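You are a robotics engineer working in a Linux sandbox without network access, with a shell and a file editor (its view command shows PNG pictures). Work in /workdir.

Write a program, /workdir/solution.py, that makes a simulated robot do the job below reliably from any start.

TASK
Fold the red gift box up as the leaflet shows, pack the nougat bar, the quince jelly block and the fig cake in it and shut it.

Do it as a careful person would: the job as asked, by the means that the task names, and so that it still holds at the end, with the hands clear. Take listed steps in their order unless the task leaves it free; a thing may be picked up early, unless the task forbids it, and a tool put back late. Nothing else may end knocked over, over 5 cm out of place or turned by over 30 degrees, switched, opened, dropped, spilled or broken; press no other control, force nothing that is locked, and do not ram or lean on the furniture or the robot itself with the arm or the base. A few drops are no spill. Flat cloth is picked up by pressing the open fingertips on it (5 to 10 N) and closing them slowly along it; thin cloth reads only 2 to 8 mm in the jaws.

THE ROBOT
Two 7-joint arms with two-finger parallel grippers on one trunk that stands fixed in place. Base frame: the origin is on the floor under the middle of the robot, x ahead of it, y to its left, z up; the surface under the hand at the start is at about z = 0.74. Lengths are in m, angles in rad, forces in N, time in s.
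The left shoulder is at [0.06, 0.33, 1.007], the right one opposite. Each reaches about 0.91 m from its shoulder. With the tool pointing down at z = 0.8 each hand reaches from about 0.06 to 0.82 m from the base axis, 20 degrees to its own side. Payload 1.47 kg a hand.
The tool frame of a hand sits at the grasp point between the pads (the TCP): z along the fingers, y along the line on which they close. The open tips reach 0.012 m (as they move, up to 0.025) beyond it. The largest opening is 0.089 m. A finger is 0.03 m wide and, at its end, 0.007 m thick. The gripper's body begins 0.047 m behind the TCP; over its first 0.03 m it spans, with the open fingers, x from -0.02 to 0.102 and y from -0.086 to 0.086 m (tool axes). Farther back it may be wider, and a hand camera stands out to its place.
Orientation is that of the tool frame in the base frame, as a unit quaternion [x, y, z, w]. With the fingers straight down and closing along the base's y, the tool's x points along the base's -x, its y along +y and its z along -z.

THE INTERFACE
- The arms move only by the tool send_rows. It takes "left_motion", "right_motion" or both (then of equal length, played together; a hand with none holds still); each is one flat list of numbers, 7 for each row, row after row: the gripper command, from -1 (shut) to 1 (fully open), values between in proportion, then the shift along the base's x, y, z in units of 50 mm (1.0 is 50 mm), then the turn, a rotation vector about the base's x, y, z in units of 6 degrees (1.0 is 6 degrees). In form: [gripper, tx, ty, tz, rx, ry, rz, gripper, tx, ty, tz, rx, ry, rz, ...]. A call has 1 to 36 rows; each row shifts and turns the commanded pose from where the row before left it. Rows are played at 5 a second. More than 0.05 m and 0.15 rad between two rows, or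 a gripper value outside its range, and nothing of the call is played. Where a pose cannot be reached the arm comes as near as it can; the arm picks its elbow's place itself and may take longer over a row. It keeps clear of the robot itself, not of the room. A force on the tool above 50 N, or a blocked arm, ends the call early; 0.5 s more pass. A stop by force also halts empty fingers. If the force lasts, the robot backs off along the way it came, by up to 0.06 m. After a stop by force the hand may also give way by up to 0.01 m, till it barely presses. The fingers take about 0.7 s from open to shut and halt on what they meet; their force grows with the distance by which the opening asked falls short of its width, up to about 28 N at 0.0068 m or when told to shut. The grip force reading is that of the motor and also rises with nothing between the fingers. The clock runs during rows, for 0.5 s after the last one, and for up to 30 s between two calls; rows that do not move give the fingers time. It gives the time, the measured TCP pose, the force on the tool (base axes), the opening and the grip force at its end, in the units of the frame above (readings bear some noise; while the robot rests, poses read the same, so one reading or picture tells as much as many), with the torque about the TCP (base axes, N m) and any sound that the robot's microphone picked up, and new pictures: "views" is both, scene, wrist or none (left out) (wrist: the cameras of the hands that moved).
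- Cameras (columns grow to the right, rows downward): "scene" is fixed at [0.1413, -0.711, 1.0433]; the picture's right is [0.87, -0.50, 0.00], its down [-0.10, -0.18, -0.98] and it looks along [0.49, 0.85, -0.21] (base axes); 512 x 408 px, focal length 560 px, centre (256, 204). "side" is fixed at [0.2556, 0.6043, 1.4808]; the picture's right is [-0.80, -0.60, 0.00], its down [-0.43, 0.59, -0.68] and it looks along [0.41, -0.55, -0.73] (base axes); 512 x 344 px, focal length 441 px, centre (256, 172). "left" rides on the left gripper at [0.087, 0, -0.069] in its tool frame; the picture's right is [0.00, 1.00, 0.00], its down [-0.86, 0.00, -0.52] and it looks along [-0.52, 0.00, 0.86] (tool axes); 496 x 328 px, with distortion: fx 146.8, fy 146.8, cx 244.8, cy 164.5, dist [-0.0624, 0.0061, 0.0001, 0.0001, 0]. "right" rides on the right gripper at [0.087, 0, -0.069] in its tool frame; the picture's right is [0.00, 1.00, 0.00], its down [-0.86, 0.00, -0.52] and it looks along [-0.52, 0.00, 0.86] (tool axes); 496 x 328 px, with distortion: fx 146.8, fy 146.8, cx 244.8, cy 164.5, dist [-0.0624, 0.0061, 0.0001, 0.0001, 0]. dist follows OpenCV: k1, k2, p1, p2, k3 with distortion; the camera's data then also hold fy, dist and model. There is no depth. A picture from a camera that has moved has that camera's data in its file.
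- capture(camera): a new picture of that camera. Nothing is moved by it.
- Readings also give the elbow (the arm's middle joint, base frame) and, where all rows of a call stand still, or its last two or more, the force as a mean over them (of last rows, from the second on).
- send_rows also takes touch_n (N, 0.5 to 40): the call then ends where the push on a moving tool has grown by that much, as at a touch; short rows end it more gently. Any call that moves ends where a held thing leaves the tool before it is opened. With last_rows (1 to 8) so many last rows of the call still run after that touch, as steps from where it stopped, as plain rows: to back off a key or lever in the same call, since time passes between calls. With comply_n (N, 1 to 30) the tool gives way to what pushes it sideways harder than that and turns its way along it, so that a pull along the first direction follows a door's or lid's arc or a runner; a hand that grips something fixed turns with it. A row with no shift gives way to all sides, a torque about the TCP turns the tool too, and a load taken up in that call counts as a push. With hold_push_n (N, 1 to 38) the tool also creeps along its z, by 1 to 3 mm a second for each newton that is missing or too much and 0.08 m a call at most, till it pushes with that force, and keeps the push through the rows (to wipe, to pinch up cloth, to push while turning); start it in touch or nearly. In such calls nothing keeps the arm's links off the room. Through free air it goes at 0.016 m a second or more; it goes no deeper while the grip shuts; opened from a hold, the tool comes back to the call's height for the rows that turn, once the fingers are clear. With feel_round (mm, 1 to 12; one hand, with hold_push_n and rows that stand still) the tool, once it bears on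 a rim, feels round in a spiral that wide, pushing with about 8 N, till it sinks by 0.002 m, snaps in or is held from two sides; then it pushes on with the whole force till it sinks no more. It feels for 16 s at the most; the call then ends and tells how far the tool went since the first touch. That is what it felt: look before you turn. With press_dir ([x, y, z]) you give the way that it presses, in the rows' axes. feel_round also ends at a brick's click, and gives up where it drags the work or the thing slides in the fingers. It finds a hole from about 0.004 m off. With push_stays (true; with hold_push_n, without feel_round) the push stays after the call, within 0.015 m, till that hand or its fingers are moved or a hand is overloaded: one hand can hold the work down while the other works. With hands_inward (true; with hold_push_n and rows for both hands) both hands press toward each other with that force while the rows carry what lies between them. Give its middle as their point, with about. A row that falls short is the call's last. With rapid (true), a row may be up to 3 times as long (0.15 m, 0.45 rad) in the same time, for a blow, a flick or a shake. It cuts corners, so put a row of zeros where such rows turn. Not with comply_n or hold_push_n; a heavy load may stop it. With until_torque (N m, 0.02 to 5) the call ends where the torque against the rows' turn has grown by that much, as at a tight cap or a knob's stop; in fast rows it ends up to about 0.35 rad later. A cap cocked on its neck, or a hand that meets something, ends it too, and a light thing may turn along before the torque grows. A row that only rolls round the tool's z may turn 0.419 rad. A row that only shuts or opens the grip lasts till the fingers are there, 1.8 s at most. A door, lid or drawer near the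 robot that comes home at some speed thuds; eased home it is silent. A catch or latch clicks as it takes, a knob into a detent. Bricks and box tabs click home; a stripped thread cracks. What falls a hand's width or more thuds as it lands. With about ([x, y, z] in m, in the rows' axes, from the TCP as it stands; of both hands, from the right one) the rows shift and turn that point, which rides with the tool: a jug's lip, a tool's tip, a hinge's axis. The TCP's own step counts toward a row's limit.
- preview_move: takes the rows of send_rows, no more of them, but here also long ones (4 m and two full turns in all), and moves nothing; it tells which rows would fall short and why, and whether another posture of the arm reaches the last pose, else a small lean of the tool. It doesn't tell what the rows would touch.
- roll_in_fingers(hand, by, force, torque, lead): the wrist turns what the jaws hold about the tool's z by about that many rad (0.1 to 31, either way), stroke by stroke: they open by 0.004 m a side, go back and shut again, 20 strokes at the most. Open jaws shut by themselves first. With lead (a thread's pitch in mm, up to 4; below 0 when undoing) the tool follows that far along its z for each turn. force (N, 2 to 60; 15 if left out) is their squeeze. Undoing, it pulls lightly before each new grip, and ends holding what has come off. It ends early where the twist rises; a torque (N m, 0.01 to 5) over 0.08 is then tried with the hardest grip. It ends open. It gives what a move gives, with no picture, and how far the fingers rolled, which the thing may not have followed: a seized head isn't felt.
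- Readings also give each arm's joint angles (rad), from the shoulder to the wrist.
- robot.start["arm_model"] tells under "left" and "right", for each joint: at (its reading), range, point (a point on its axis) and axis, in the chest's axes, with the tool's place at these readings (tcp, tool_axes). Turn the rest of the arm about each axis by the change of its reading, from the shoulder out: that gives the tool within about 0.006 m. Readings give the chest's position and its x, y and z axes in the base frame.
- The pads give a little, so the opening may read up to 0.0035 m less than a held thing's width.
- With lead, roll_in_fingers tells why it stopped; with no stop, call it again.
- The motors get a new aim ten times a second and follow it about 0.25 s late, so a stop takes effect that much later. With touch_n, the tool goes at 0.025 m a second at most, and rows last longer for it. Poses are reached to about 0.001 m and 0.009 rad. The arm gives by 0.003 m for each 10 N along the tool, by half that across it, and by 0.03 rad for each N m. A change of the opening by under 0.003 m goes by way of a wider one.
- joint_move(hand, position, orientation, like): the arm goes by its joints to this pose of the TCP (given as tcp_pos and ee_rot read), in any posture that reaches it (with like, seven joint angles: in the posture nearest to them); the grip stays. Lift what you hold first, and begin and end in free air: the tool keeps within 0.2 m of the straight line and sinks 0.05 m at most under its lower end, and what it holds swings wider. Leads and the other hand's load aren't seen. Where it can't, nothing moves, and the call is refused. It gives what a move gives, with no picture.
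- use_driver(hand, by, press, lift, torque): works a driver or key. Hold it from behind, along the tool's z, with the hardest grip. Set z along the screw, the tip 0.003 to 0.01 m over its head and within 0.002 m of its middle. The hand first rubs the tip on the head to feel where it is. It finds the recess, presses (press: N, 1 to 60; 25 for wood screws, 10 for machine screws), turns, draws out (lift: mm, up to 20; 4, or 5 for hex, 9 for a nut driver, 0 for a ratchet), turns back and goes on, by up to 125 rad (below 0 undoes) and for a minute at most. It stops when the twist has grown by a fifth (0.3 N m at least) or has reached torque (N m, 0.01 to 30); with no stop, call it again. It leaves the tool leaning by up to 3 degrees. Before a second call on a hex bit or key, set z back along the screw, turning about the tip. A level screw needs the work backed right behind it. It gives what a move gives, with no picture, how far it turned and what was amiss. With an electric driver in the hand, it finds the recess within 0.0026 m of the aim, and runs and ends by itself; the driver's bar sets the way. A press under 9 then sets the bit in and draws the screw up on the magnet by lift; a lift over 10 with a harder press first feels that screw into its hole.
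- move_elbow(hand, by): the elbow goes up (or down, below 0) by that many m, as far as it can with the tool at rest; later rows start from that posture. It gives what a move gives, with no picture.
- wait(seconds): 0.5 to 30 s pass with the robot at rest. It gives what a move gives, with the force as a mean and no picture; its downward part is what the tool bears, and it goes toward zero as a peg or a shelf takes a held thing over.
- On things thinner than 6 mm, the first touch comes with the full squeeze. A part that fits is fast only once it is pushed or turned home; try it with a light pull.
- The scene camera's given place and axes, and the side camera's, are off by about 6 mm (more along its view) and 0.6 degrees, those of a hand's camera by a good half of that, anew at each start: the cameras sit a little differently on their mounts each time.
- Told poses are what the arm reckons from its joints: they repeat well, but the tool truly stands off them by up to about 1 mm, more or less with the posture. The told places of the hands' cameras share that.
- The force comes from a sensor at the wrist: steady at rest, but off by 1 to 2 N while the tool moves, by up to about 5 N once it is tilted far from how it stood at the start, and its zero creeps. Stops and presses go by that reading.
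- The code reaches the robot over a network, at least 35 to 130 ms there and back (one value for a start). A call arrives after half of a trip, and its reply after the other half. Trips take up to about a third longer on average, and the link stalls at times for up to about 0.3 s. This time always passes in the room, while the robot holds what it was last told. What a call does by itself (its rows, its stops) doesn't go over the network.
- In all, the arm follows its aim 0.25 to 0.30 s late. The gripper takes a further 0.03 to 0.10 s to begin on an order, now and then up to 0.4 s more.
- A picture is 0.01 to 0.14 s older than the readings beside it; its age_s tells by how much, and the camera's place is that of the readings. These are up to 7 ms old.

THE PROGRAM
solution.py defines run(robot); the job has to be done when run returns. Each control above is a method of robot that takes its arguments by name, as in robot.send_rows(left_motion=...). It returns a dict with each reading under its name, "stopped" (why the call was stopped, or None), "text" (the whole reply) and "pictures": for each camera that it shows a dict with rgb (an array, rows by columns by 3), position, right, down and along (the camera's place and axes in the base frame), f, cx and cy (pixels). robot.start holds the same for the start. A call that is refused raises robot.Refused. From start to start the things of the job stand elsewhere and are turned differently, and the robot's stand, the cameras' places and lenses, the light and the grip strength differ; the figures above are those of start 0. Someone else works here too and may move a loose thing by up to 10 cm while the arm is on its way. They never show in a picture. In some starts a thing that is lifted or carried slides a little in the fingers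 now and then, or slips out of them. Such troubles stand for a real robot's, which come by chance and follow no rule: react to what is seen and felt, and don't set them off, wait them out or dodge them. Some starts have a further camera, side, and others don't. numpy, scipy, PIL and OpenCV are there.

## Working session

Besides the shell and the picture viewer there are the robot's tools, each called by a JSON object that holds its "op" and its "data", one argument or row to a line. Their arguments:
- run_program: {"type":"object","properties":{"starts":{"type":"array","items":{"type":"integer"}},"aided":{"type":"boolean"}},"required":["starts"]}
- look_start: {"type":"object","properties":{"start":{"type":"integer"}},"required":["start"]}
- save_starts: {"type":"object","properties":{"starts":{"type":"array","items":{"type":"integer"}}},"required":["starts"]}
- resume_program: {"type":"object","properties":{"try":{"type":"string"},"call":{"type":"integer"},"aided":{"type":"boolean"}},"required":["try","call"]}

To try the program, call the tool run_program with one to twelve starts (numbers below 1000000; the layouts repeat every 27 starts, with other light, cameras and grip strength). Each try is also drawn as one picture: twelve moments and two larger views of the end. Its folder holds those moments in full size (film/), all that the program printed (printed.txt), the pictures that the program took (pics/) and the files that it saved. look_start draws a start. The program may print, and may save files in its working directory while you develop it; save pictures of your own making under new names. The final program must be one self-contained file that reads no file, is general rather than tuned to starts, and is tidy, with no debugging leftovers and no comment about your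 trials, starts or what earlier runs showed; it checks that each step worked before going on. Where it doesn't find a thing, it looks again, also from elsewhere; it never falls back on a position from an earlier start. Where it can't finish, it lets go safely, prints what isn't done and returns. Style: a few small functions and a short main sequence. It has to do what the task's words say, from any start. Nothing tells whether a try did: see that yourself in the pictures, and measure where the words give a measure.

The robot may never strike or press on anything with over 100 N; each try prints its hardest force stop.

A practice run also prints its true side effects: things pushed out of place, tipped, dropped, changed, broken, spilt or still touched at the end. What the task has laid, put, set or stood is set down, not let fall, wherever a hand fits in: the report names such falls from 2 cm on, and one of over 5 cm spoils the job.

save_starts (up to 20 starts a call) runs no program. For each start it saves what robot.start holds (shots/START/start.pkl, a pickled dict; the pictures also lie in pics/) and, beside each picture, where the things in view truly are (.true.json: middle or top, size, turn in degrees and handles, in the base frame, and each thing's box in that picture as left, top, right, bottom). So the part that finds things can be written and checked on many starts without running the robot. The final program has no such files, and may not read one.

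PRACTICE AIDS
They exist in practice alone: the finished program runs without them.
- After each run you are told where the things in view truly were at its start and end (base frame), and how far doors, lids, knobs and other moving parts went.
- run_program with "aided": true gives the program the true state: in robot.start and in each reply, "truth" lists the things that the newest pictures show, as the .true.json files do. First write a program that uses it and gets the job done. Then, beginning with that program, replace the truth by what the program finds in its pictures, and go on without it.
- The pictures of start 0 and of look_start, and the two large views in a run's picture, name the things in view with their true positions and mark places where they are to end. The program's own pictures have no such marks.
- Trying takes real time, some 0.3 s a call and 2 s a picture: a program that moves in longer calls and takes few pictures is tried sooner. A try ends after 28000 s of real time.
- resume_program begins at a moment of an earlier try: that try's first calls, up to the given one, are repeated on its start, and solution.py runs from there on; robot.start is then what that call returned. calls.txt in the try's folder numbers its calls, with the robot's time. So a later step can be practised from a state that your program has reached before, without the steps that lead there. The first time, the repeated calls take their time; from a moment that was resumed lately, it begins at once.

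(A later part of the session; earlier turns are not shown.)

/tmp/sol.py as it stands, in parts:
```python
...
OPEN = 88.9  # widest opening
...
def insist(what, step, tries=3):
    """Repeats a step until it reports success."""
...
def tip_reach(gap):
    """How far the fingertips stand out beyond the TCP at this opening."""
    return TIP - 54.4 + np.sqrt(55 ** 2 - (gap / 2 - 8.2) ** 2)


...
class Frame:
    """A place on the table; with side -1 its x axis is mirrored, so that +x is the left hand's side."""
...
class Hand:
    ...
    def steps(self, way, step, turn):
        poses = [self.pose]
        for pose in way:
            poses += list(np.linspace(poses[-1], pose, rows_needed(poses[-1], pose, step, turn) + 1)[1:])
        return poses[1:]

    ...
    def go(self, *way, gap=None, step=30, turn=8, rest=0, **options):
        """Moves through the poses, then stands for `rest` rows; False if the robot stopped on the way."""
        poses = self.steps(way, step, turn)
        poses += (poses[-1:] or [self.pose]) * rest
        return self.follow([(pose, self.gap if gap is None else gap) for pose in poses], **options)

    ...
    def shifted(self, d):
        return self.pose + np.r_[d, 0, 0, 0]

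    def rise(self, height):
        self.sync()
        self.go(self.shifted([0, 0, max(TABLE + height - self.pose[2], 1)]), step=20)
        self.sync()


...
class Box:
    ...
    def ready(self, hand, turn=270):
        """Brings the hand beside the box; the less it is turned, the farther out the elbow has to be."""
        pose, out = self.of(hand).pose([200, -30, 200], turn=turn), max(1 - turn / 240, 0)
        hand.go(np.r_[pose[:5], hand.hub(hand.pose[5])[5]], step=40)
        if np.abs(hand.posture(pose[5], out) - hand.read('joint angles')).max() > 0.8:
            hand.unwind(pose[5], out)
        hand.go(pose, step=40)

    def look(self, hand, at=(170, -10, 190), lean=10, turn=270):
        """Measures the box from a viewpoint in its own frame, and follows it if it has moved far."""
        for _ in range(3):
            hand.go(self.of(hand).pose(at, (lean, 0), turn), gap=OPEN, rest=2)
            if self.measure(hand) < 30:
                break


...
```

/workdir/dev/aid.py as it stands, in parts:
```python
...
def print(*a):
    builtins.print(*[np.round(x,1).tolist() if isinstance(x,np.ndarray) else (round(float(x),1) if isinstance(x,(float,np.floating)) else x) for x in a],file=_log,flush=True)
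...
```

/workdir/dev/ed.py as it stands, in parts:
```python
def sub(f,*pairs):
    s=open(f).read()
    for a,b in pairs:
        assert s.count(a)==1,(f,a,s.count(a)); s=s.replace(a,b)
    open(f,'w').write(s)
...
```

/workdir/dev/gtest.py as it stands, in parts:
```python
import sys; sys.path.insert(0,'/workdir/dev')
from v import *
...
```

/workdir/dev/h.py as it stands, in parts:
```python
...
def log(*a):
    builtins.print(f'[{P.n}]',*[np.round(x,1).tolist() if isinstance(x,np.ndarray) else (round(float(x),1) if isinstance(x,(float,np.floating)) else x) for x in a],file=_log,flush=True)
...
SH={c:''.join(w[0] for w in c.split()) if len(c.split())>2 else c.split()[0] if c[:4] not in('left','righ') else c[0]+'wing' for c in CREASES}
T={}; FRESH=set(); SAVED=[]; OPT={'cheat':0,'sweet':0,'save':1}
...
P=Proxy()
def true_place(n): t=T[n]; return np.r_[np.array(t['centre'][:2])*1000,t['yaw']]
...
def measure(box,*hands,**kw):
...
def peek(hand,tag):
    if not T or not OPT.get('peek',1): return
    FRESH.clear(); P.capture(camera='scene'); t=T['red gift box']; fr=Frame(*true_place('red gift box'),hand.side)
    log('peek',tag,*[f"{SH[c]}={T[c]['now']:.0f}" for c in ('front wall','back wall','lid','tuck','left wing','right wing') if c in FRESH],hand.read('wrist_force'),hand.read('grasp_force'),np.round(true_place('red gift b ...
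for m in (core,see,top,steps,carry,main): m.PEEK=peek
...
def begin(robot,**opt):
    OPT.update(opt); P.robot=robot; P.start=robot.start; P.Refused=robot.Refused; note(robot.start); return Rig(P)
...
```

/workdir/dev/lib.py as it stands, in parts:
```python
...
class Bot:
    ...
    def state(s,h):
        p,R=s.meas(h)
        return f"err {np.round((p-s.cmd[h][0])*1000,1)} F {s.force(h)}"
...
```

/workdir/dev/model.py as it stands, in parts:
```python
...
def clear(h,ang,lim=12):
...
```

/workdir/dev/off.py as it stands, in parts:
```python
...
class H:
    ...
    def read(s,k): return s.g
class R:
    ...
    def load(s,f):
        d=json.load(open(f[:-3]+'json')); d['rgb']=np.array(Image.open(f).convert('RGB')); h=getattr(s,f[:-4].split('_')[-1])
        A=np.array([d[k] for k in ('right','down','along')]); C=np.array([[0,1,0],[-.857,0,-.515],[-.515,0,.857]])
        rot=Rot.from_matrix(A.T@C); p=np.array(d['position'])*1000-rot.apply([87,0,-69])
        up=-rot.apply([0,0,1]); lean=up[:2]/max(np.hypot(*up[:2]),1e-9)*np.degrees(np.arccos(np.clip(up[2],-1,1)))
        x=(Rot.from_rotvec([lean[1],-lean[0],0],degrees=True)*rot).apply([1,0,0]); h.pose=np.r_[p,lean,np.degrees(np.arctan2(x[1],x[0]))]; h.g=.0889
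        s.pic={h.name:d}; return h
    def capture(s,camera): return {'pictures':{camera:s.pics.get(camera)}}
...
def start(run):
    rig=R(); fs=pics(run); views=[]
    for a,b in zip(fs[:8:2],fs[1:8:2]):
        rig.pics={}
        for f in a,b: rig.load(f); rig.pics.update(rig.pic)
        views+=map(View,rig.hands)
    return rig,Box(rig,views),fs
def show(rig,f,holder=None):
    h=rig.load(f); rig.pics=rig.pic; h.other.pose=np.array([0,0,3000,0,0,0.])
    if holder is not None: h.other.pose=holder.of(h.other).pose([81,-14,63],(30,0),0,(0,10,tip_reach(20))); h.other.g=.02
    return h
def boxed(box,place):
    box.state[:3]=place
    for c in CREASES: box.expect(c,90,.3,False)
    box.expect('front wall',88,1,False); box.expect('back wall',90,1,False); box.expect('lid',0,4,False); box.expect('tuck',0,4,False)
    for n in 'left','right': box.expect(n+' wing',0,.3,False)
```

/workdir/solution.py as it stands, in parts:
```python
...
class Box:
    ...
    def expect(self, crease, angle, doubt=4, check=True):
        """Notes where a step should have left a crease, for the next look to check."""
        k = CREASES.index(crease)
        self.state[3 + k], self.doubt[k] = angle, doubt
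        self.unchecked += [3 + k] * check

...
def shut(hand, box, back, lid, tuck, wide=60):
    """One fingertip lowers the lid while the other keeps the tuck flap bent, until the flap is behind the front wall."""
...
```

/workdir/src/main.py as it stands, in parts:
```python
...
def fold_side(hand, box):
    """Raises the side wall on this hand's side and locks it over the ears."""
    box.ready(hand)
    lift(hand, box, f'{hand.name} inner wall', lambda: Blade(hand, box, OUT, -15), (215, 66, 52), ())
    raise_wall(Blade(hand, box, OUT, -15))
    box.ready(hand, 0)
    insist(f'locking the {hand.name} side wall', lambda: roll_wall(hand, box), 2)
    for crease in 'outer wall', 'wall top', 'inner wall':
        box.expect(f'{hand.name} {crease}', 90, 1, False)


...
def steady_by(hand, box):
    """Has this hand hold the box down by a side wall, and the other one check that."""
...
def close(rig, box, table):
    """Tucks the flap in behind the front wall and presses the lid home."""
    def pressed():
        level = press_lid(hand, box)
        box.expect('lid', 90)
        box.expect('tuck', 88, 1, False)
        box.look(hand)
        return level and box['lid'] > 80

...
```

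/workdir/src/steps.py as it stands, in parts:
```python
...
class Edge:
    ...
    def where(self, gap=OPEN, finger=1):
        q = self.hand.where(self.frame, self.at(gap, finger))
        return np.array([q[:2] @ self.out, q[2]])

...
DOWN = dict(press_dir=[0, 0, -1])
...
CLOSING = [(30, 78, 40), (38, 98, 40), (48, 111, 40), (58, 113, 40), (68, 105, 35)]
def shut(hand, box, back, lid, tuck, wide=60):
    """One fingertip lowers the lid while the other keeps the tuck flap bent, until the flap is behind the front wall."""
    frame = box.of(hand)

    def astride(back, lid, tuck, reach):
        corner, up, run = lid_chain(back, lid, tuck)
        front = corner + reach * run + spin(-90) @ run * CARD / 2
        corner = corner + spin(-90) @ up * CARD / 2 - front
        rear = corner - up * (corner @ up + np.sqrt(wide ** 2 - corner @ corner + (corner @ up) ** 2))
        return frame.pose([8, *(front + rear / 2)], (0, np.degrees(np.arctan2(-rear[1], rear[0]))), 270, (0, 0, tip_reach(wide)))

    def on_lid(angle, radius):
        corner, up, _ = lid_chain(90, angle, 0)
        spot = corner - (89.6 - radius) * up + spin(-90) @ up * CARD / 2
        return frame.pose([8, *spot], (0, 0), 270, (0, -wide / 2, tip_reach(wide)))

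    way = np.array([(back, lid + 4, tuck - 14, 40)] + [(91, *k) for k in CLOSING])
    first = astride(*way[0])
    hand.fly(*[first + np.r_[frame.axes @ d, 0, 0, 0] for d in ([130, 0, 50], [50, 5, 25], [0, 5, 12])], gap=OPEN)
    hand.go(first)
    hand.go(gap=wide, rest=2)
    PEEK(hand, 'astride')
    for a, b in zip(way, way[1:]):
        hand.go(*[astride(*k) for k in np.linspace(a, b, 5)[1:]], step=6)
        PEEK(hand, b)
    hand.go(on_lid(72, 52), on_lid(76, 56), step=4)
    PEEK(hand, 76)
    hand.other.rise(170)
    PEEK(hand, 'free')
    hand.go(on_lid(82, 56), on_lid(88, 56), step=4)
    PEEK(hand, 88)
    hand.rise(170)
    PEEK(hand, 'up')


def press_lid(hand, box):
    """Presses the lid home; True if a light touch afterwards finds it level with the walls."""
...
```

```bash
cd /workdir
python3 - <<'E'
import sys; sys.path.insert(0,'/workdir/dev')
from ed import *
import inspect; print(inspect.getsource(sub))
E
sed -n 9,24p dev/h.py
cat > /tmp/o2.py <<'E'
import sys,pickle,copy; sys.path.insert(0,'/workdir/dev')
from off import *
rig,box,fs=start('068_start161'); boxed(box,[460,-65,-87]); box.expect('tuck',0,4,False)
fs=fs[-9:]
def rep(t): print(t,np.round(box.place,1),round(box.share,2),*[f'{c}={box[c]:.1f}' for c in ('front wall','back wall','lid','tuck','left wing','right wing')])
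print(box.doubt); box.expect('back wall',88,4,False); box.expect('lid',0,6,False); box.expect('front wall',87,2,False)
for n in 'left','right':
    for c in 'outer wall','wall top','inner wall': box.expect(f'{n} {c}',90,1,False)
h=show(rig,fs[0],box); box.measure(h); rep('steady')
box.expect('tuck',74,6); h=show(rig,fs[1],box); box.measure(h); rep('tuck')
box.expect(h.name+' wing',90); h=show(rig,fs[2],box); box.measure(h); rep('wing1')
h=show(rig,fs[3],box); box.measure(h); rep('steady')
box.expect(h.name+' wing',90); h=show(rig,fs[4],box); box.measure(h); rep('wing2')
b=copy.copy(box); b.views=None; b.state=b.state.copy(); b.doubt=b.doubt.copy(); b.unchecked=[]
pickle.dump((b,[h.mount for h in rig.hands]),open('/workdir/dev/s161.pkl','wb'))
box.expect('lid',72,8); box.expect('tuck',100,1,False); h=show(rig,fs[5]); box.measure(h); rep('shut')
box.expect('tuck',66,8); box.measure(h); rep('shut')
E
python3 /tmp/o2.py; sed -n 143,150p src/main.py; grep -n "SIDE_VIEW =" -r src; sed -n 93,104p src/main.py
```

```text
def sub(f,*pairs):
    s=open(f).read()
    for a,b in pairs:
        assert s.count(a)==1,(f,a,s.count(a)); s=s.replace(a,b)
    open(f,'w').write(s)

for m in (core,see,top,steps,carry,main): m.LOG=log
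SH={c:''.join(w[0] for w in c.split()) if len(c.split())>2 else c.split()[0] if c[:4] not in('left','righ') else c[0]+'wing' for c in CREASES}
T={}; FRESH=set(); SAVED=[]; OPT={'cheat':0,'sweet':0,'save':1}
def note(r):
    for t in r.get('truth') or []:
        n=t['name'].replace('red gift box ','').replace('tuck flap','tuck').replace('lid wing','wing'); T[n]=t; FRESH.add(n)
LIM=np.array([[-3.054,3.054],[-2.025,2.059],[-3.054,3.054],[-.052,3.159],[-3.054,3.054],[-1.658,3.107],[-3.054,3.054]]); NEAR={}
class Proxy:
    n=0
    def __getattr__(s,name):
        def call(**kw):
            try: r=getattr(s.robot,name)(**kw)
            except s.Refused as e: s.n+=1; log('REFUSED',name,str(e)[:200]); raise
            s.n+=1; note(r); st=r.get('stopped')
            if st and 'as much as was asked' not in st: log('STOP',st[:110],np.array(r['left_wrist_force']),np.array(r['right_wrist_force']))
            for h in ('left','right'):
[1.  1.  4.  4.  0.3 0.3 0.3 0.3 0.3 0.3 0.3 0.3 0.3 0.3 0.3 0.3]
steady [460.6 -65.1 -87.8] 0.72 front wall=88.8 back wall=86.1 lid=1.4 tuck=0.2 left wing=0.0 right wing=0.0
tuck [462.  -65.  -87.7] 0.93 front wall=89.3 back wall=84.7 lid=3.9 tuck=76.5 left wing=-0.0 right wing=0.0
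wing1 [459.2 -63.  -85.8] 0.83 front wall=89.5 back wall=90.8 lid=0.8 tuck=78.6 left wing=89.9 right wing=0.0
steady [458.9 -66.5 -86.6] 0.84 front wall=89.7 back wall=90.9 lid=0.7 tuck=78.9 left wing=89.9 right wing=0.0
wing2 [460.7 -67.9 -86.4] 0.89 front wall=89.6 back wall=92.0 lid=-1.0 tuck=80.1 left wing=89.9 right wing=89.9
shut [444.5 -72.2 -93.6] 0.82 front wall=86.3 back wall=91.6 lid=42.6 tuck=100.0 left wing=90.0 right wing=89.9
shut [444.9 -72.6 -93.7] 0.88 front wall=84.7 back wall=91.5 lid=41.2 tuck=75.0 left wing=90.0 right wing=89.9
    fold_side(hand, box)
    unclamp(hand.other)
    stand_by(hand.other, box)
    stand_by(hand, box)
    box.measure(*rig.hands)


def pack_sweets(rig, box, table):
src/main.py:3:SIDE_VIEW = (190, -10, 170), 55, 90
def clamp_by(hand, box, table):
    """Has this hand hold the box by its front wall, for the other one to work on it."""
    def clamped():
        box.look(hand, (170, -50, 200))
        return clamp(hand, box, table.work_place - [15, 0, 0])

    box.ready(hand.other)
    box.ready(hand)
    insist('holding the box by its front wall', clamped)
    box.expect('front wall', 87, 2, False)
    box.look(hand.other)
```

```bash
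cd /workdir && python3 - <<'E'
import sys; sys.path.insert(0,'/workdir/dev')
from ed import *
sub('src/main.py',('''    def pressed():
        level = press_lid(hand, box)
''','''    def tucked_in():
        if not hand.other.push:
            steady_by(hand.other, box)
        box.ready(hand)
        shut(hand, box, *box.lid_angles)
        box.expect('lid', 72, 8)
        box.expect('tuck', 100, 1, False)
        box.look(hand)
        if box['lid'] < 58:
            box.expect('tuck', 72, 6)
        return box['lid'] >= 58

    def pressed():
        level = press_lid(hand, box)
'''),('''    box.ready(hand)
    shut(hand, box, *box.lid_angles)
    box.expect('lid', 72, 8)
    box.expect('tuck', 100, 1, False)
    box.look(hand)
    insist('shutting the lid', pressed)
''','''    insist('tucking the flap in', tucked_in)
    insist('shutting the lid', pressed)
'''))
sub('src/steps.py',('''    way = np.array([(back, lid + 4, tuck - 14, 40)] + [(91, *k) for k in CLOSING])
''','''    way = np.array([(back, lid + 4, tuck - 14, 40)] + [(91, max(angle, lid + 2), *rest) for angle, *rest in CLOSING])
'''))
E
cat > dev/r161.py <<'E'
import sys; sys.path.insert(0,'/workdir/dev')
from h import *
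import h as H, types
def peek(hand,tag):
    FRESH.clear(); F=hand.read('wrist_force'),hand.other.read('wrist_force'),hand.read('grasp_force'),hand.read('finger_gap')*1000
    P.capture(camera=hand.name); P.capture(camera=hand.other.name)
    t=T['red gift box']; pl=true_place('red gift box'); fr=Frame(*pl,hand.side); g=F[3]
    log('peek',tag,*[f"{SH[c]}={T[c]['now']:.0f}" for c in ('front wall','back wall','lid','tuck','left wing','right wing','left wall top','left inner wall') if c in FRESH],'F',F[0]@fr.axes,'hold',F[1]@fr.axes,'grip',F[2],g,np.round(pl),t['tilt'],
        'front',hand.where(fr,(0,g/2,tip_reach(g))),'rear',hand.where(fr,(0,-g/2,tip_reach(g))),'holder',np.round(hand.other.where(Frame(*pl,-hand.side),(0,10,tip_reach(20)))))
for m in (core,see,top,steps,carry,main): m.PEEK=peek
def setup(robot):
    rig=begin(robot); box,mounts=pickle.load(open('/workdir/dev/s161.pkl','rb')); P.n=573
    for hand,m in zip(rig.hands,mounts): hand.mount=m
    rig.left.gap=20; rig.right.gap=OPEN; rig.left.push=dict(hold_push_n=28,push_stays=True,**DOWN)
    log('est',box.place,box.lid_angles); peek(rig.right,'start')
    return rig,box,types.SimpleNamespace(work_place=np.array([470,-70,-90.]))
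E
cat > solution.py <<'E'
import sys; sys.path.insert(0,'/workdir/dev')
from r161 import *
def run(robot):
    rig,box,table=setup(robot)
    try: close(rig,box,table); log('done')
    except Exception: log(traceback.format_exc()[-700:])
E
grep -n "^DOWN" src/*.py; python3 -c "
import solution" ; rm -f log.txt
```

```text
src/steps.py:238:DOWN = dict(press_dir=[0, 0, -1])
```

{"op": "resume_program", "data": {
  "try": "068_start161",
  "call": 573,
  "aided": true
}}

```text
start 161: the program ran to its end; ended at 1260 s after 109 calls; force stops 0; side effects: none; picture: runs/069_start161/film.png
truly, at the start (base frame, m): red gift box middle [0.581, 0.016, 0.741], turned -76.0 degrees; nougat bar middle [0.686, -0.241, 0.748], turned -77.0 degrees; red gift box inside top [0.585, 0.017, 0.743], turned -76.0 degrees; quince jelly block middle [0.534, -0.198, 0.748], turned -158.0 degrees; fig cake middle [0.688, 0.247, 0.748], turned -129.0 degrees; red gift box left front ear middle [0.483, 0.095, 0.741], turned to -0.0 degrees (shut 90.0, open 0.0); red gift box left inner wall middle [0.538, 0.195, 0.741], turned to -0.0 degrees (shut 90.0, open 0.0); red gift box left wall top middle [0.546, 0.162, 0.741], turned to -0.0 degrees (shut 90.0, open 0.0); red gift box left outer wall middle [0.554, 0.128, 0.741], turned to -0.0 degrees (shut 90.0, open 0.0); red gift box front wall middle [0.506, -0.002, 0.741], turned to 0.0 degrees (shut 90.0, open 0.0); red gift box left back ear middle [0.632, 0.131, 0.741], turned to 0.0 degrees (shut 90.0, open 0.0); cross head middle [0.575, 0.345, 0.753], turned 135.0 degrees; red gift box back wall middle [0.657, 0.035, 0.741], turned to -0.0 degrees (shut 90.0, open 0.0); red gift box left lid wing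 middle [0.708, 0.145, 0.741], turned to 0.0 degrees (shut 90.0, open 0.0); finial nut middle [0.55, 0.43, 0.756], turned 90.0 degrees; red gift box right front ear middle [0.531, -0.099, 0.741], turned to -0.0 degrees (shut 90.0, open 0.0)
truly, at the end (base frame, m): red gift box middle [0.444, -0.075, 0.741], turned -93.0 degrees; nougat bar middle [0.428, -0.075, 0.751], turned 87.0 degrees; red gift box inside top [0.448, -0.075, 0.743], turned -93.0 degrees; quince jelly block middle [0.464, -0.108, 0.751], turned 86.0 degrees; fig cake middle [0.47, -0.04, 0.751], turned -93.0 degrees; red gift box left wall top middle [0.448, 0.005, 0.804], turned to 92.0 degrees (shut 90.0, open 0.0); red gift box left lid wing middle [0.45, -0.003, 0.779], turned to 89.0 degrees (shut 90.0, open 0.0); red gift box left outer wall middle [0.448, 0.008, 0.773], turned to 89.6 degrees (shut 90.0, open 0.0); red gift box left front ear middle [0.419, 0.007, 0.773], turned to 89.3 degrees (shut 90.0, open 0.0); red gift box left inner wall middle [0.448, 0.001, 0.774], turned to 87.4 degrees (shut 90.0, open 0.0); red gift box left back ear middle [0.474, 0.003, 0.771], turned to 89.4 degrees (shut 90.0, open 0.0); red gift box lid middle [0.444, -0.075, 0.802], turned to 91.7 degrees (shut 90.0, open 0.0); red gift box tuck flap middle [0.4, -0.073, 0.772], turned to 87.7 degrees (shut 90.0, open 0.0); red gift box front wall middle [0.394, -0.072, 0.772], turned to 84.3 degrees (shut 90.0, open 0.0); red gift box back wall middle [0.489, -0.078, 0.773], turned to 91.2 degrees (shut 90.0, open 0.0); red gift box right wall top middle [0.439, -0.155, 0.804], turned to 94.6 degrees (shut 90.0, open 0.0)
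truly, parts that move: red gift box left front ear turns from 90 (shut) to 0 (open) degrees: -0 at the start, -22.4 to 160 on the way, 89.3 at the end; red gift box left inner wall turns from 90 (shut) to 0 (open) degrees: -0 at the start, -0 to 110.2 on the way, 87.4 at the end; red gift box left wall top turns from 90 (shut) to 0 (open) degrees: -0 at the start, -0 to 97.7 on the way, 92 at the end; red gift box left outer wall turns from 90 (shut) to 0 (open) degrees: -0 at the start, -0.1 to 90.6 on the way, 89.6 at the end; red gift box front wall turns from 90 (shut) to 0 (open) degrees: 0 at the start, -0.5 to 145 on the way, 84.3 at the end; red gift box left back ear turns from 90 (shut) to 0 (open) degrees: 0 at the start, -22.6 to 156.9 on the way, 89.4 at the end; red gift box back wall turns from 90 (shut) to 0 (open) degrees: -0 at the start, -0 to 146 on the way, 91.2 at the end; red gift box left lid wing turns from 90 (shut) to 0 (open) degrees: 0 at the start, -13.2 to 147.3 on the way, 89 at the end
Not done yet: tucking the flap in.
```

```bash
cd /workdir && cut -c1-330 runs/069_start161/log.txt
```

```text
[573] est [460.7, -67.9, -86.4] (np.float64(92.01150071069374), np.float64(-1.033791315625459), np.float64(80.10237335804476))
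[575] peek start front=86 back=91 lid=-0 tuck=74 lwing=88 rwing=89 lwt=89 liw=90 F [0.6, -0.9, 0.3] hold [-4.6, -2.6, 28.1] grip 0.0 88.9 [459.0, -69.0, -86.0] 0 front [199.3, 31.0, 177.7] rear [197.6, -57.9, 177.6] holder [84.0, -13.0, 64.0]
[585] peek astride front=86 lid=3 tuck=74 lwing=88 rwing=89 lwt=89 liw=90 F [-0.3, -0.6, -0.2] hold [-3.1, -1.8, 27.8] grip 0.0 60.0 [459.0, -69.0, -86.0] 0 front [7.0, 1.1, 168.5] rear [7.6, 42.5, 125.1] holder [84.0, -12.0, 64.0]
[588] peek [91.0, 30.0, 78.0, 40.0] back=91 lid=25 tuck=83 lwing=88 rwing=89 lwt=89 liw=90 F [-0.7, 1.8, 2.6] hold [-3.4, -1.5, 27.5] grip 1.2 60.4 [459.0, -69.0, -87.0] 0 front [6.6, -36.1, 131.4] rear [6.0, 21.9, 114.4] holder [83.0, -14.0, 63.0]
[591] peek [91.0, 38.0, 98.0, 40.0] front=86 lid=31 tuck=102 lwing=88 rwing=89 lwt=89 liw=90 F [0.4, 0.6, 4.0] hold [-3.3, -1.8, 27.7] grip 1.6 60.8 [459.0, -70.0, -87.0] 0 front [5.9, -36.7, 108.7] rear [5.3, 23.7, 101.2] holder [84.0, -14.0, 63.0]
[594] peek [91.0, 48.0, 111.0, 40.0] front=86 lid=39 tuck=114 lwing=89 rwing=89 lwt=89 liw=90 F [0.8, -0.3, 6.0] hold [-2.7, -1.7, 27.3] grip 2.1 61.2 [459.0, -70.0, -87.0] 0 front [5.8, -35.1, 89.4] rear [5.3, 26.1, 89.9] holder [84.0, -14.0, 63.0]
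[597] peek [91.0, 58.0, 113.0, 40.0] front=86 lid=48 tuck=116 lwing=89 rwing=89 lwt=89 liw=90 F [1.8, -0.2, 5.5] hold [-2.7, -1.4, 27.0] grip 2.6 61.2 [459.0, -70.0, -87.0] 0 front [6.1, -36.4, 73.8] rear [5.7, 23.9, 84.3] holder [84.0, -14.0, 63.0]
[600] peek [91.0, 68.0, 105.0, 35.0] front=86 lid=55 tuck=114 lwing=89 rwing=89 lwt=89 liw=90 F [0.1, 5.3, 3.4] hold [-2.8, -1.5, 27.1] grip 4.3 61.9 [458.0, -70.0, -87.0] 0 front [6.1, -38.2, 64.8] rear [5.8, 21.3, 82.0] holder [84.0, -13.0, 63.0]
[601] STOP stopped in row 6 (right hand): the held thing left the tool; the commanded pose is now the measured one [-1.4, 1.4, 27.0] [-2.0, -1.1, 1.8]
[604] peek 76 front=85 lid=63 tuck=103 lwing=89 rwing=89 lwt=89 liw=90 F [1.7, 5.4, 3.5] hold [-0.9, -1.6, 27.3] grip 3.4 61.2 [448.0, -75.0, -94.0] 0 front [8.7, -48.8, 81.9] rear [1.2, 11.9, 83.0] holder [87.0, -14.0, 63.0]
[607] peek free front=85 back=91 lid=65 tuck=103 lwing=89 rwing=89 lwt=89 F [1.6, 1.4, 3.7] hold [-0.8, -1.1, 0.5] grip 1.5 60.4 [446.0, -74.0, -94.0] 0 front [9.2, -48.8, 81.0] rear [1.5, 11.1, 81.8] holder [90.0, -14.0, 137.0]
[610] peek 88 front=85 back=91 lid=82 tuck=95 lwing=89 rwing=89 lwt=89 F [2.1, 0.2, 4.3] hold [-0.8, -0.7, 0.7] grip 0.9 60.4 [446.0, -74.0, -94.0] 0 front [9.0, -50.7, 69.6] rear [1.2, 9.2, 70.2] holder [90.0, -14.0, 138.0]
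[613] peek up front=85 lid=42 tuck=74 lwing=88 rwing=89 lwt=89 liw=90 F [0.5, -0.3, 0.3] hold [-0.4, -0.7, 0.5] grip 0.1 60.0 [443.0, -74.0, -93.0] 0 front [8.2, -49.3, 147.3] rear [1.4, 10.3, 147.7] holder [90.0, -9.0, 138.0]
[615] r [443, -74, -93] err [0.4, 2.1, 0.1] 0.82 front=85 back=91 lid=42 tuck=74(100) rfe=90 rbe=90 rwing=89 row=90 rwt=90 riw=90 lfe=90 lbe=90 lwing=88 low=90 lwt=89 liw=90 
[631] r [443, -74, -93] err [1.1, 0.4, -0.1] 0.83 lwt=92 
[641] peek astride front=85 lid=45 tuck=74 lwing=89 rwing=89 lwt=92 liw=88 F [0.3, -0.4, 0.1] hold [-5.1, -3.6, 26.6] grip 0.0 60.0 [443.0, -75.0, -93.0] 0 front [6.7, -57.7, 115.9] rear [6.9, 1.8, 108.4] holder [83.0, -12.0, 64.0]
[644] peek [91.0, 42.1, 78.0, 40.0] front=85 lid=45 tuck=74 lwing=89 rwing=89 lwt=92 liw=88 F [0.4, -0.4, 0.1] hold [-4.5, -3.3, 26.7] grip 0.0 60.0 [443.0, -75.0, -93.0] 0 front [7.1, -50.0, 110.6] rear [7.2, 9.8, 105.4] holder [83.0, -12.0, 64.0]
[647] peek [91.0, 42.1, 98.0, 40.0] front=85 lid=45 tuck=95 lwing=89 rwing=89 lwt=92 liw=88 F [0.4, -2.1, 0.9] hold [-5.7, -4.4, 27.8] grip 1.1 60.4 [444.0, -75.0, -93.0] 0 front [6.6, -42.2, 99.9] rear [6.8, 18.1, 96.2] holder [82.0, -13.0, 64.0]
[650] peek [91.0, 48.0, 111.0, 40.0] front=85 lid=51 tuck=109 lwing=89 rwing=89 lwt=92 liw=88 F [1.2, -2.0, 1.3] hold [-5.3, -4.3, 27.5] grip 1.0 60.4 [444.0, -75.0, -93.0] 0 front [6.6, -38.0, 86.2] rear [6.7, 22.4, 85.8] holder [82.0, -13.0, 64.0]
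[653] peek [91.0, 58.0, 113.0, 40.0] front=85 lid=61 tuck=111 lwing=89 rwing=89 lwt=92 liw=88 F [1.1, -2.0, 1.2] hold [-5.1, -4.0, 27.3] grip 1.0 60.4 [444.0, -75.0, -93.0] 0 front [6.6, -39.0, 71.1] rear [6.8, 20.6, 80.8] holder [82.0, -13.0, 64.0]
[656] peek [91.0, 68.0, 105.0, 35.0] front=85 lid=65 tuck=106 lwing=89 rwing=89 lwt=92 liw=87 F [0.0, 1.0, 2.6] hold [-5.1, -4.1, 27.2] grip 0.7 60.0 [444.0, -75.0, -93.0] 0 front [6.0, -42.9, 63.2] rear [6.2, 15.0, 79.1] holder [82.0, -13.0, 64.0]
[659] peek 76 front=84 lid=74 tuck=100 lwing=89 rwing=89 lwt=92 liw=87 F [0.8, 1.6, 2.7] hold [-4.6, -3.5, 27.2] grip 1.4 60.4 [444.0, -76.0, -93.0] 0 front [5.7, -67.5, 80.7] rear [5.7, -7.1, 80.5] holder [83.0, -13.0, 64.0]
[662] peek free front=84 back=91 lid=74 tuck=100 lwing=89 rwing=89 lwt=92 F [-0.4, -0.1, 1.3] hold [-0.5, -0.8, 0.8] grip 0.3 60.0 [443.0, -75.0, -93.0] 0 front [6.4, -66.4, 80.3] rear [6.4, -6.4, 80.1] holder [85.0, -14.0, 138.0]
[665] peek 88 front=84 back=91 lid=86 tuck=92 lwing=89 rwing=89 lwt=92 F [-0.6, -0.4, 3.1] hold [-0.5, -0.8, 0.8] grip 0.3 60.0 [443.0, -75.0, -93.0] 0 front [6.4, -67.6, 69.0] rear [6.4, -7.6, 69.0] holder [85.0, -14.0, 138.0]
[668] peek up front=84 lid=67 tuck=102 lwing=89 rwing=89 lwt=92 liw=87 F [0.6, -0.2, -0.1] hold [-0.3, -0.4, 1.3] grip 0.1 60.0 [443.0, -75.0, -93.0] 0 front [7.3, -68.3, 148.6] rear [7.4, -8.3, 148.4] holder [85.0, -13.0, 138.0]
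[670] r [443, -75, -93] err [1.4, 1.1, -0.6] 0.86 front=84(90) lid=67(69) tuck=102(100) rwt=95(90) liw=87(90) 
[679] peek 63.0 front=84 back=91 lid=92 tuck=88 lwing=89 rwing=89 lwt=92 liw=87 F [0.5, -0.5, 0.7] hold [-0.3, -0.5, 0.8] grip 22.8 0.0 [444.0, -75.0, -93.0] 0 front [-1.0, -22.2, 63.0] rear [-1.0, -22.2, 63.0] holder [85.0, -15.0, 138.0]
[682] r [444, -75, -93] err [0.2, 1.6, -0.4] 0.80 front=84(91) lid=92(84) tuck=88 
[682] done
```

```bash
cd /workdir
python3 - <<'E'
import sys; sys.path.insert(0,'/workdir/dev')
from ed import *
sub('src/steps.py',('''    PEEK(hand, 88)
    hand.rise(170)
''','''    PEEK(hand, 88)
    hand.go(rest=6, hold_push_n=10, **DOWN)
    PEEK(hand, 'home')
    hand.go(hand.shifted([0, 0, 30]), step=5)
    hand.rise(170)
'''),('max(angle, lid + 2)','max(angle, min(lid + 2, 47))'),
('''    """One fingertip lowers the lid while the other keeps the tuck flap bent, until the flap is behind the front wall."""''',
 '''    """One fingertip lowers the lid all the way, while the other keeps the tuck flap bent until it is behind the front wall."""'''))
sub('src/main.py',('''        box.expect('lid', 72, 8)
        box.expect('tuck', 100, 1, False)
''','''        box.expect('lid', 84, 8)
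        box.expect('tuck', 94, 1, False)
'''))
E
cat solution.py
```

```text
import sys; sys.path.insert(0,'/workdir/dev')
from r161 import *
def run(robot):
    rig,box,table=setup(robot)
    try: close(rig,box,table); log('done')
    except Exception: log(traceback.format_exc()[-700:])
```

{"op": "resume_program", "data": {
  "try": "068_start161",
  "call": 573,
  "aided": true
}}

```text
start 161: the program ran to its end; ended at 1208 s after 59 calls; force stops 0; side effects: none; picture: runs/070_start161/film.png
truly, at the start (base frame, m): red gift box middle [0.581, 0.016, 0.741], turned -76.0 degrees; nougat bar middle [0.686, -0.241, 0.748], turned -77.0 degrees; red gift box inside top [0.585, 0.017, 0.743], turned -76.0 degrees; quince jelly block middle [0.534, -0.198, 0.748], turned -158.0 degrees; fig cake middle [0.688, 0.247, 0.748], turned -129.0 degrees; red gift box left front ear middle [0.483, 0.095, 0.741], turned to -0.0 degrees (shut 90.0, open 0.0); red gift box left inner wall middle [0.538, 0.195, 0.741], turned to -0.0 degrees (shut 90.0, open 0.0); red gift box left wall top middle [0.546, 0.162, 0.741], turned to -0.0 degrees (shut 90.0, open 0.0); red gift box left outer wall middle [0.554, 0.128, 0.741], turned to -0.0 degrees (shut 90.0, open 0.0); red gift box front wall middle [0.506, -0.002, 0.741], turned to 0.0 degrees (shut 90.0, open 0.0); red gift box left back ear middle [0.632, 0.131, 0.741], turned to 0.0 degrees (shut 90.0, open 0.0); cross head middle [0.575, 0.345, 0.753], turned 135.0 degrees; red gift box back wall middle [0.657, 0.035, 0.741], turned to -0.0 degrees (shut 90.0, open 0.0); red gift box left lid wing middle [0.708, 0.145, 0.741], turned to 0.0 degrees (shut 90.0, open 0.0); finial nut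 middle [0.55, 0.43, 0.756], turned 90.0 degrees; red gift box right front ear middle [0.531, -0.099, 0.741], turned to -0.0 degrees (shut 90.0, open 0.0)
truly, at the end (base frame, m): red gift box middle [0.446, -0.074, 0.741], turned -95.0 degrees; nougat bar middle [0.431, -0.074, 0.751], turned 86.0 degrees; red gift box inside top [0.45, -0.074, 0.743], turned -95.0 degrees; quince jelly block middle [0.466, -0.107, 0.751], turned 85.0 degrees; fig cake middle [0.474, -0.04, 0.751], turned -94.0 degrees; red gift box left wall top middle [0.452, 0.006, 0.805], turned to 88.9 degrees (shut 90.0, open 0.0); red gift box left lid wing middle [0.454, -0.002, 0.779], turned to 89.0 degrees (shut 90.0, open 0.0); red gift box left outer wall middle [0.453, 0.009, 0.773], turned to 89.6 degrees (shut 90.0, open 0.0); red gift box left front ear middle [0.424, 0.008, 0.773], turned to 89.4 degrees (shut 90.0, open 0.0); red gift box left inner wall middle [0.452, 0.002, 0.774], turned to 90.4 degrees (shut 90.0, open 0.0); red gift box lid middle [0.447, -0.074, 0.802], turned to 91.9 degrees (shut 90.0, open 0.0); red gift box tuck flap middle [0.402, -0.071, 0.772], turned to 87.6 degrees (shut 90.0, open 0.0); red gift box front wall middle [0.397, -0.07, 0.773], turned to 85.1 degrees (shut 90.0, open 0.0); red gift box back wall middle [0.492, -0.078, 0.773], turned to 91.0 degrees (shut 90.0, open 0.0); red gift box right wall top middle [0.44, -0.154, 0.804], turned to 94.7 degrees (shut 90.0, open 0.0); red gift box right lid wing middle [0.443, -0.146, 0.779], turned to 89.0 degrees (shut 90.0, open 0.0)
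truly, parts that move: red gift box left front ear turns from 90 (shut) to 0 (open) degrees: -0 at the start, -0 to 91.3 on the way, 89.4 at the end; red gift box left inner wall turns from 90 (shut) to 0 (open) degrees: -0 at the start, -0 to 90.5 on the way, 90.4 at the end; red gift box left wall top turns from 90 (shut) to 0 (open) degrees: -0 at the start, -0 to 88.9 on the way, 88.9 at the end; red gift box left outer wall turns from 90 (shut) to 0 (open) degrees: -0 at the start, -0 to 90.5 on the way, 89.6 at the end; red gift box front wall turns from 90 (shut) to 0 (open) degrees: 0 at the start, 0 to 86.1 on the way, 85.1 at the end; red gift box left back ear turns from 90 (shut) to 0 (open) degrees: 0 at the start, 0 to 0 on the way, 0 at the end; red gift box back wall turns from 90 (shut) to 0 (open) degrees: -0 at the start, -0 to 91.2 on the way, 91 at the end; red gift box left lid wing turns from 90 (shut) to 0 (open) degrees: 0 at the start, 0 to 89.1 on the way, 89 at the end
```

```bash
cd /workdir && cut -c1-330 runs/070_start161/log.txt | tail -n +8
```

```text
[600] peek [91.0, 68.0, 105.0, 35.0] front=86 back=91 lid=56 tuck=114 lwing=89 rwing=89 lwt=89 liw=90 F [0.4, 5.6, 3.2] hold [-2.9, -2.0, 27.2] grip 5.0 61.9 [458.0, -70.0, -87.0] 0 front [5.4, -38.9, 65.0] rear [5.1, 20.7, 82.0] holder [84.0, -13.0, 64.0]
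[601] STOP stopped in row 6 (right hand): the held thing left the tool; the commanded pose is now the measured one [-1.6, 1.6, 27.0] [0.5, 0.0, 1.4]
[604] peek 76 front=85 back=91 lid=64 tuck=104 lwing=89 rwing=89 lwt=89 liw=90 F [1.1, 5.0, 3.1] hold [-0.7, -1.5, 27.3] grip 3.1 61.2 [448.0, -75.0, -94.0] 0 front [9.3, -49.7, 81.7] rear [1.8, 11.0, 82.4] holder [87.0, -14.0, 63.0]
[607] peek free front=85 back=91 lid=66 tuck=103 lwing=89 rwing=89 lwt=89 F [1.5, 1.4, 3.8] hold [-0.4, -0.6, 0.4] grip 1.6 60.4 [446.0, -74.0, -95.0] 0 front [10.9, -49.1, 80.8] rear [2.4, 10.7, 81.2] holder [90.0, -15.0, 138.0]
[610] peek 88 front=85 back=91 lid=85 tuck=94 lwing=89 rwing=89 lwt=89 F [1.9, 0.1, 4.1] hold [-0.3, -0.5, 0.6] grip 0.9 60.4 [446.0, -74.0, -95.0] 0 front [10.8, -51.8, 68.8] rear [2.1, 8.0, 69.0] holder [90.0, -16.0, 138.0]
[613] peek home front=85 back=91 lid=92 tuck=88 lwing=89 rwing=89 lwt=89 F [4.2, -1.9, 10.3] hold [-0.3, -0.6, 0.6] grip 3.5 61.2 [446.0, -74.0, -95.0] 0 front [10.7, -52.1, 64.5] rear [2.0, 8.5, 64.5] holder [90.0, -16.0, 138.0]
[614] STOP stopped in row 3 (right hand): the held thing left the tool; the commanded pose is now the measured one [-0.7, 0.6, 1.0] [-0.9, -0.1, 2.9]
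[618] peek up front=85 back=91 lid=89 tuck=90 lwing=89 rwing=89 lwt=89 liw=90 F [0.4, -0.5, 0.0] hold [-0.3, -1.1, 0.6] grip 0.1 60.0 [446.0, -74.0, -95.0] 0 front [11.5, -53.0, 149.6] rear [3.1, 6.4, 149.5] holder [90.0, -16.0, 138.0]
[620] r [446, -74, -95] err [2.1, 0.4, 0.6] 0.88 front=85(89) back=91 lid=89(83) tuck=90(94) rfe=90 rbe=90 rwing=89 row=90 rwt=95(90) riw=90 lfe=89 lbe=90 lwing=89 low=90 lwt=89 liw=90 
[629] peek 63.1 front=85 back=91 lid=92 tuck=88 lwing=89 rwing=89 lwt=89 liw=90 F [0.4, -0.5, 0.8] hold [-0.6, -0.7, 0.7] grip 22.2 0.0 [446.0, -74.0, -95.0] 0 front [-0.5, -20.4, 63.1] rear [-0.5, -20.4, 63.1] holder [90.0, -16.0, 138.0]
[632] r [446, -74, -95] err [0.8, 0.9, 0.4] 0.89 front=85(91) lid=92(85) 
[632] done
```

```bash
cd /workdir && python3 dev/build.py /tmp/sol.py && cp /tmp/sol.py solution.py && cp /tmp/sol.py dev/bak/sol071.py && rm -rf dev/bak/src071 && cp -r src dev/bak/src071 && diff dev/bak/sol067.py solution.py; python3 dev/fake.py 0 2>&1 | tail -2
```

```text
unused []
twice set()
1576 lines; long []
1081c1081
<     """One fingertip lowers the lid while the other keeps the tuck flap bent, until the flap is behind the front wall."""
---
>     """One fingertip lowers the lid all the way, while the other keeps the tuck flap bent until it is behind the front wall."""
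1096c1096
<     way = np.array([(back, lid + 4, tuck - 14, 40)] + [(91, *k) for k in CLOSING])
---
>     way = np.array([(back, lid + 4, tuck - 14, 40)] + [(91, max(angle, min(lid + 2, 47)), *rest) for angle, *rest in CLOSING])
1105a1106,1107
>     hand.go(rest=6, hold_push_n=10, **DOWN)
>     hand.go(hand.shifted([0, 0, 30]), step=5)
1532a1535,1546
>     def tucked_in():
>         if not hand.other.push:
>             steady_by(hand.other, box)
>         box.ready(hand)
>         shut(hand, box, *box.lid_angles)
>         box.expect('lid', 84, 8)
>         box.expect('tuck', 94, 1, False)
>         box.look(hand)
>         if box['lid'] < 58:
>             box.expect('tuck', 72, 6)
>         return box['lid'] >= 58
> 
1541,1545c1555
<     box.ready(hand)
<     shut(hand, box, *box.lid_angles)
<     box.expect('lid', 72, 8)
<     box.expect('tuck', 100, 1, False)
<     box.look(hand)
---
>     insist('tucking the flap in', tucked_in)
Not done yet: packing the fig cake.
0 [572  85 -66] 1036 444 {'back_raised': 704, 'fold_back': 704} 402 nr1 qr5 fl39 fl5
```

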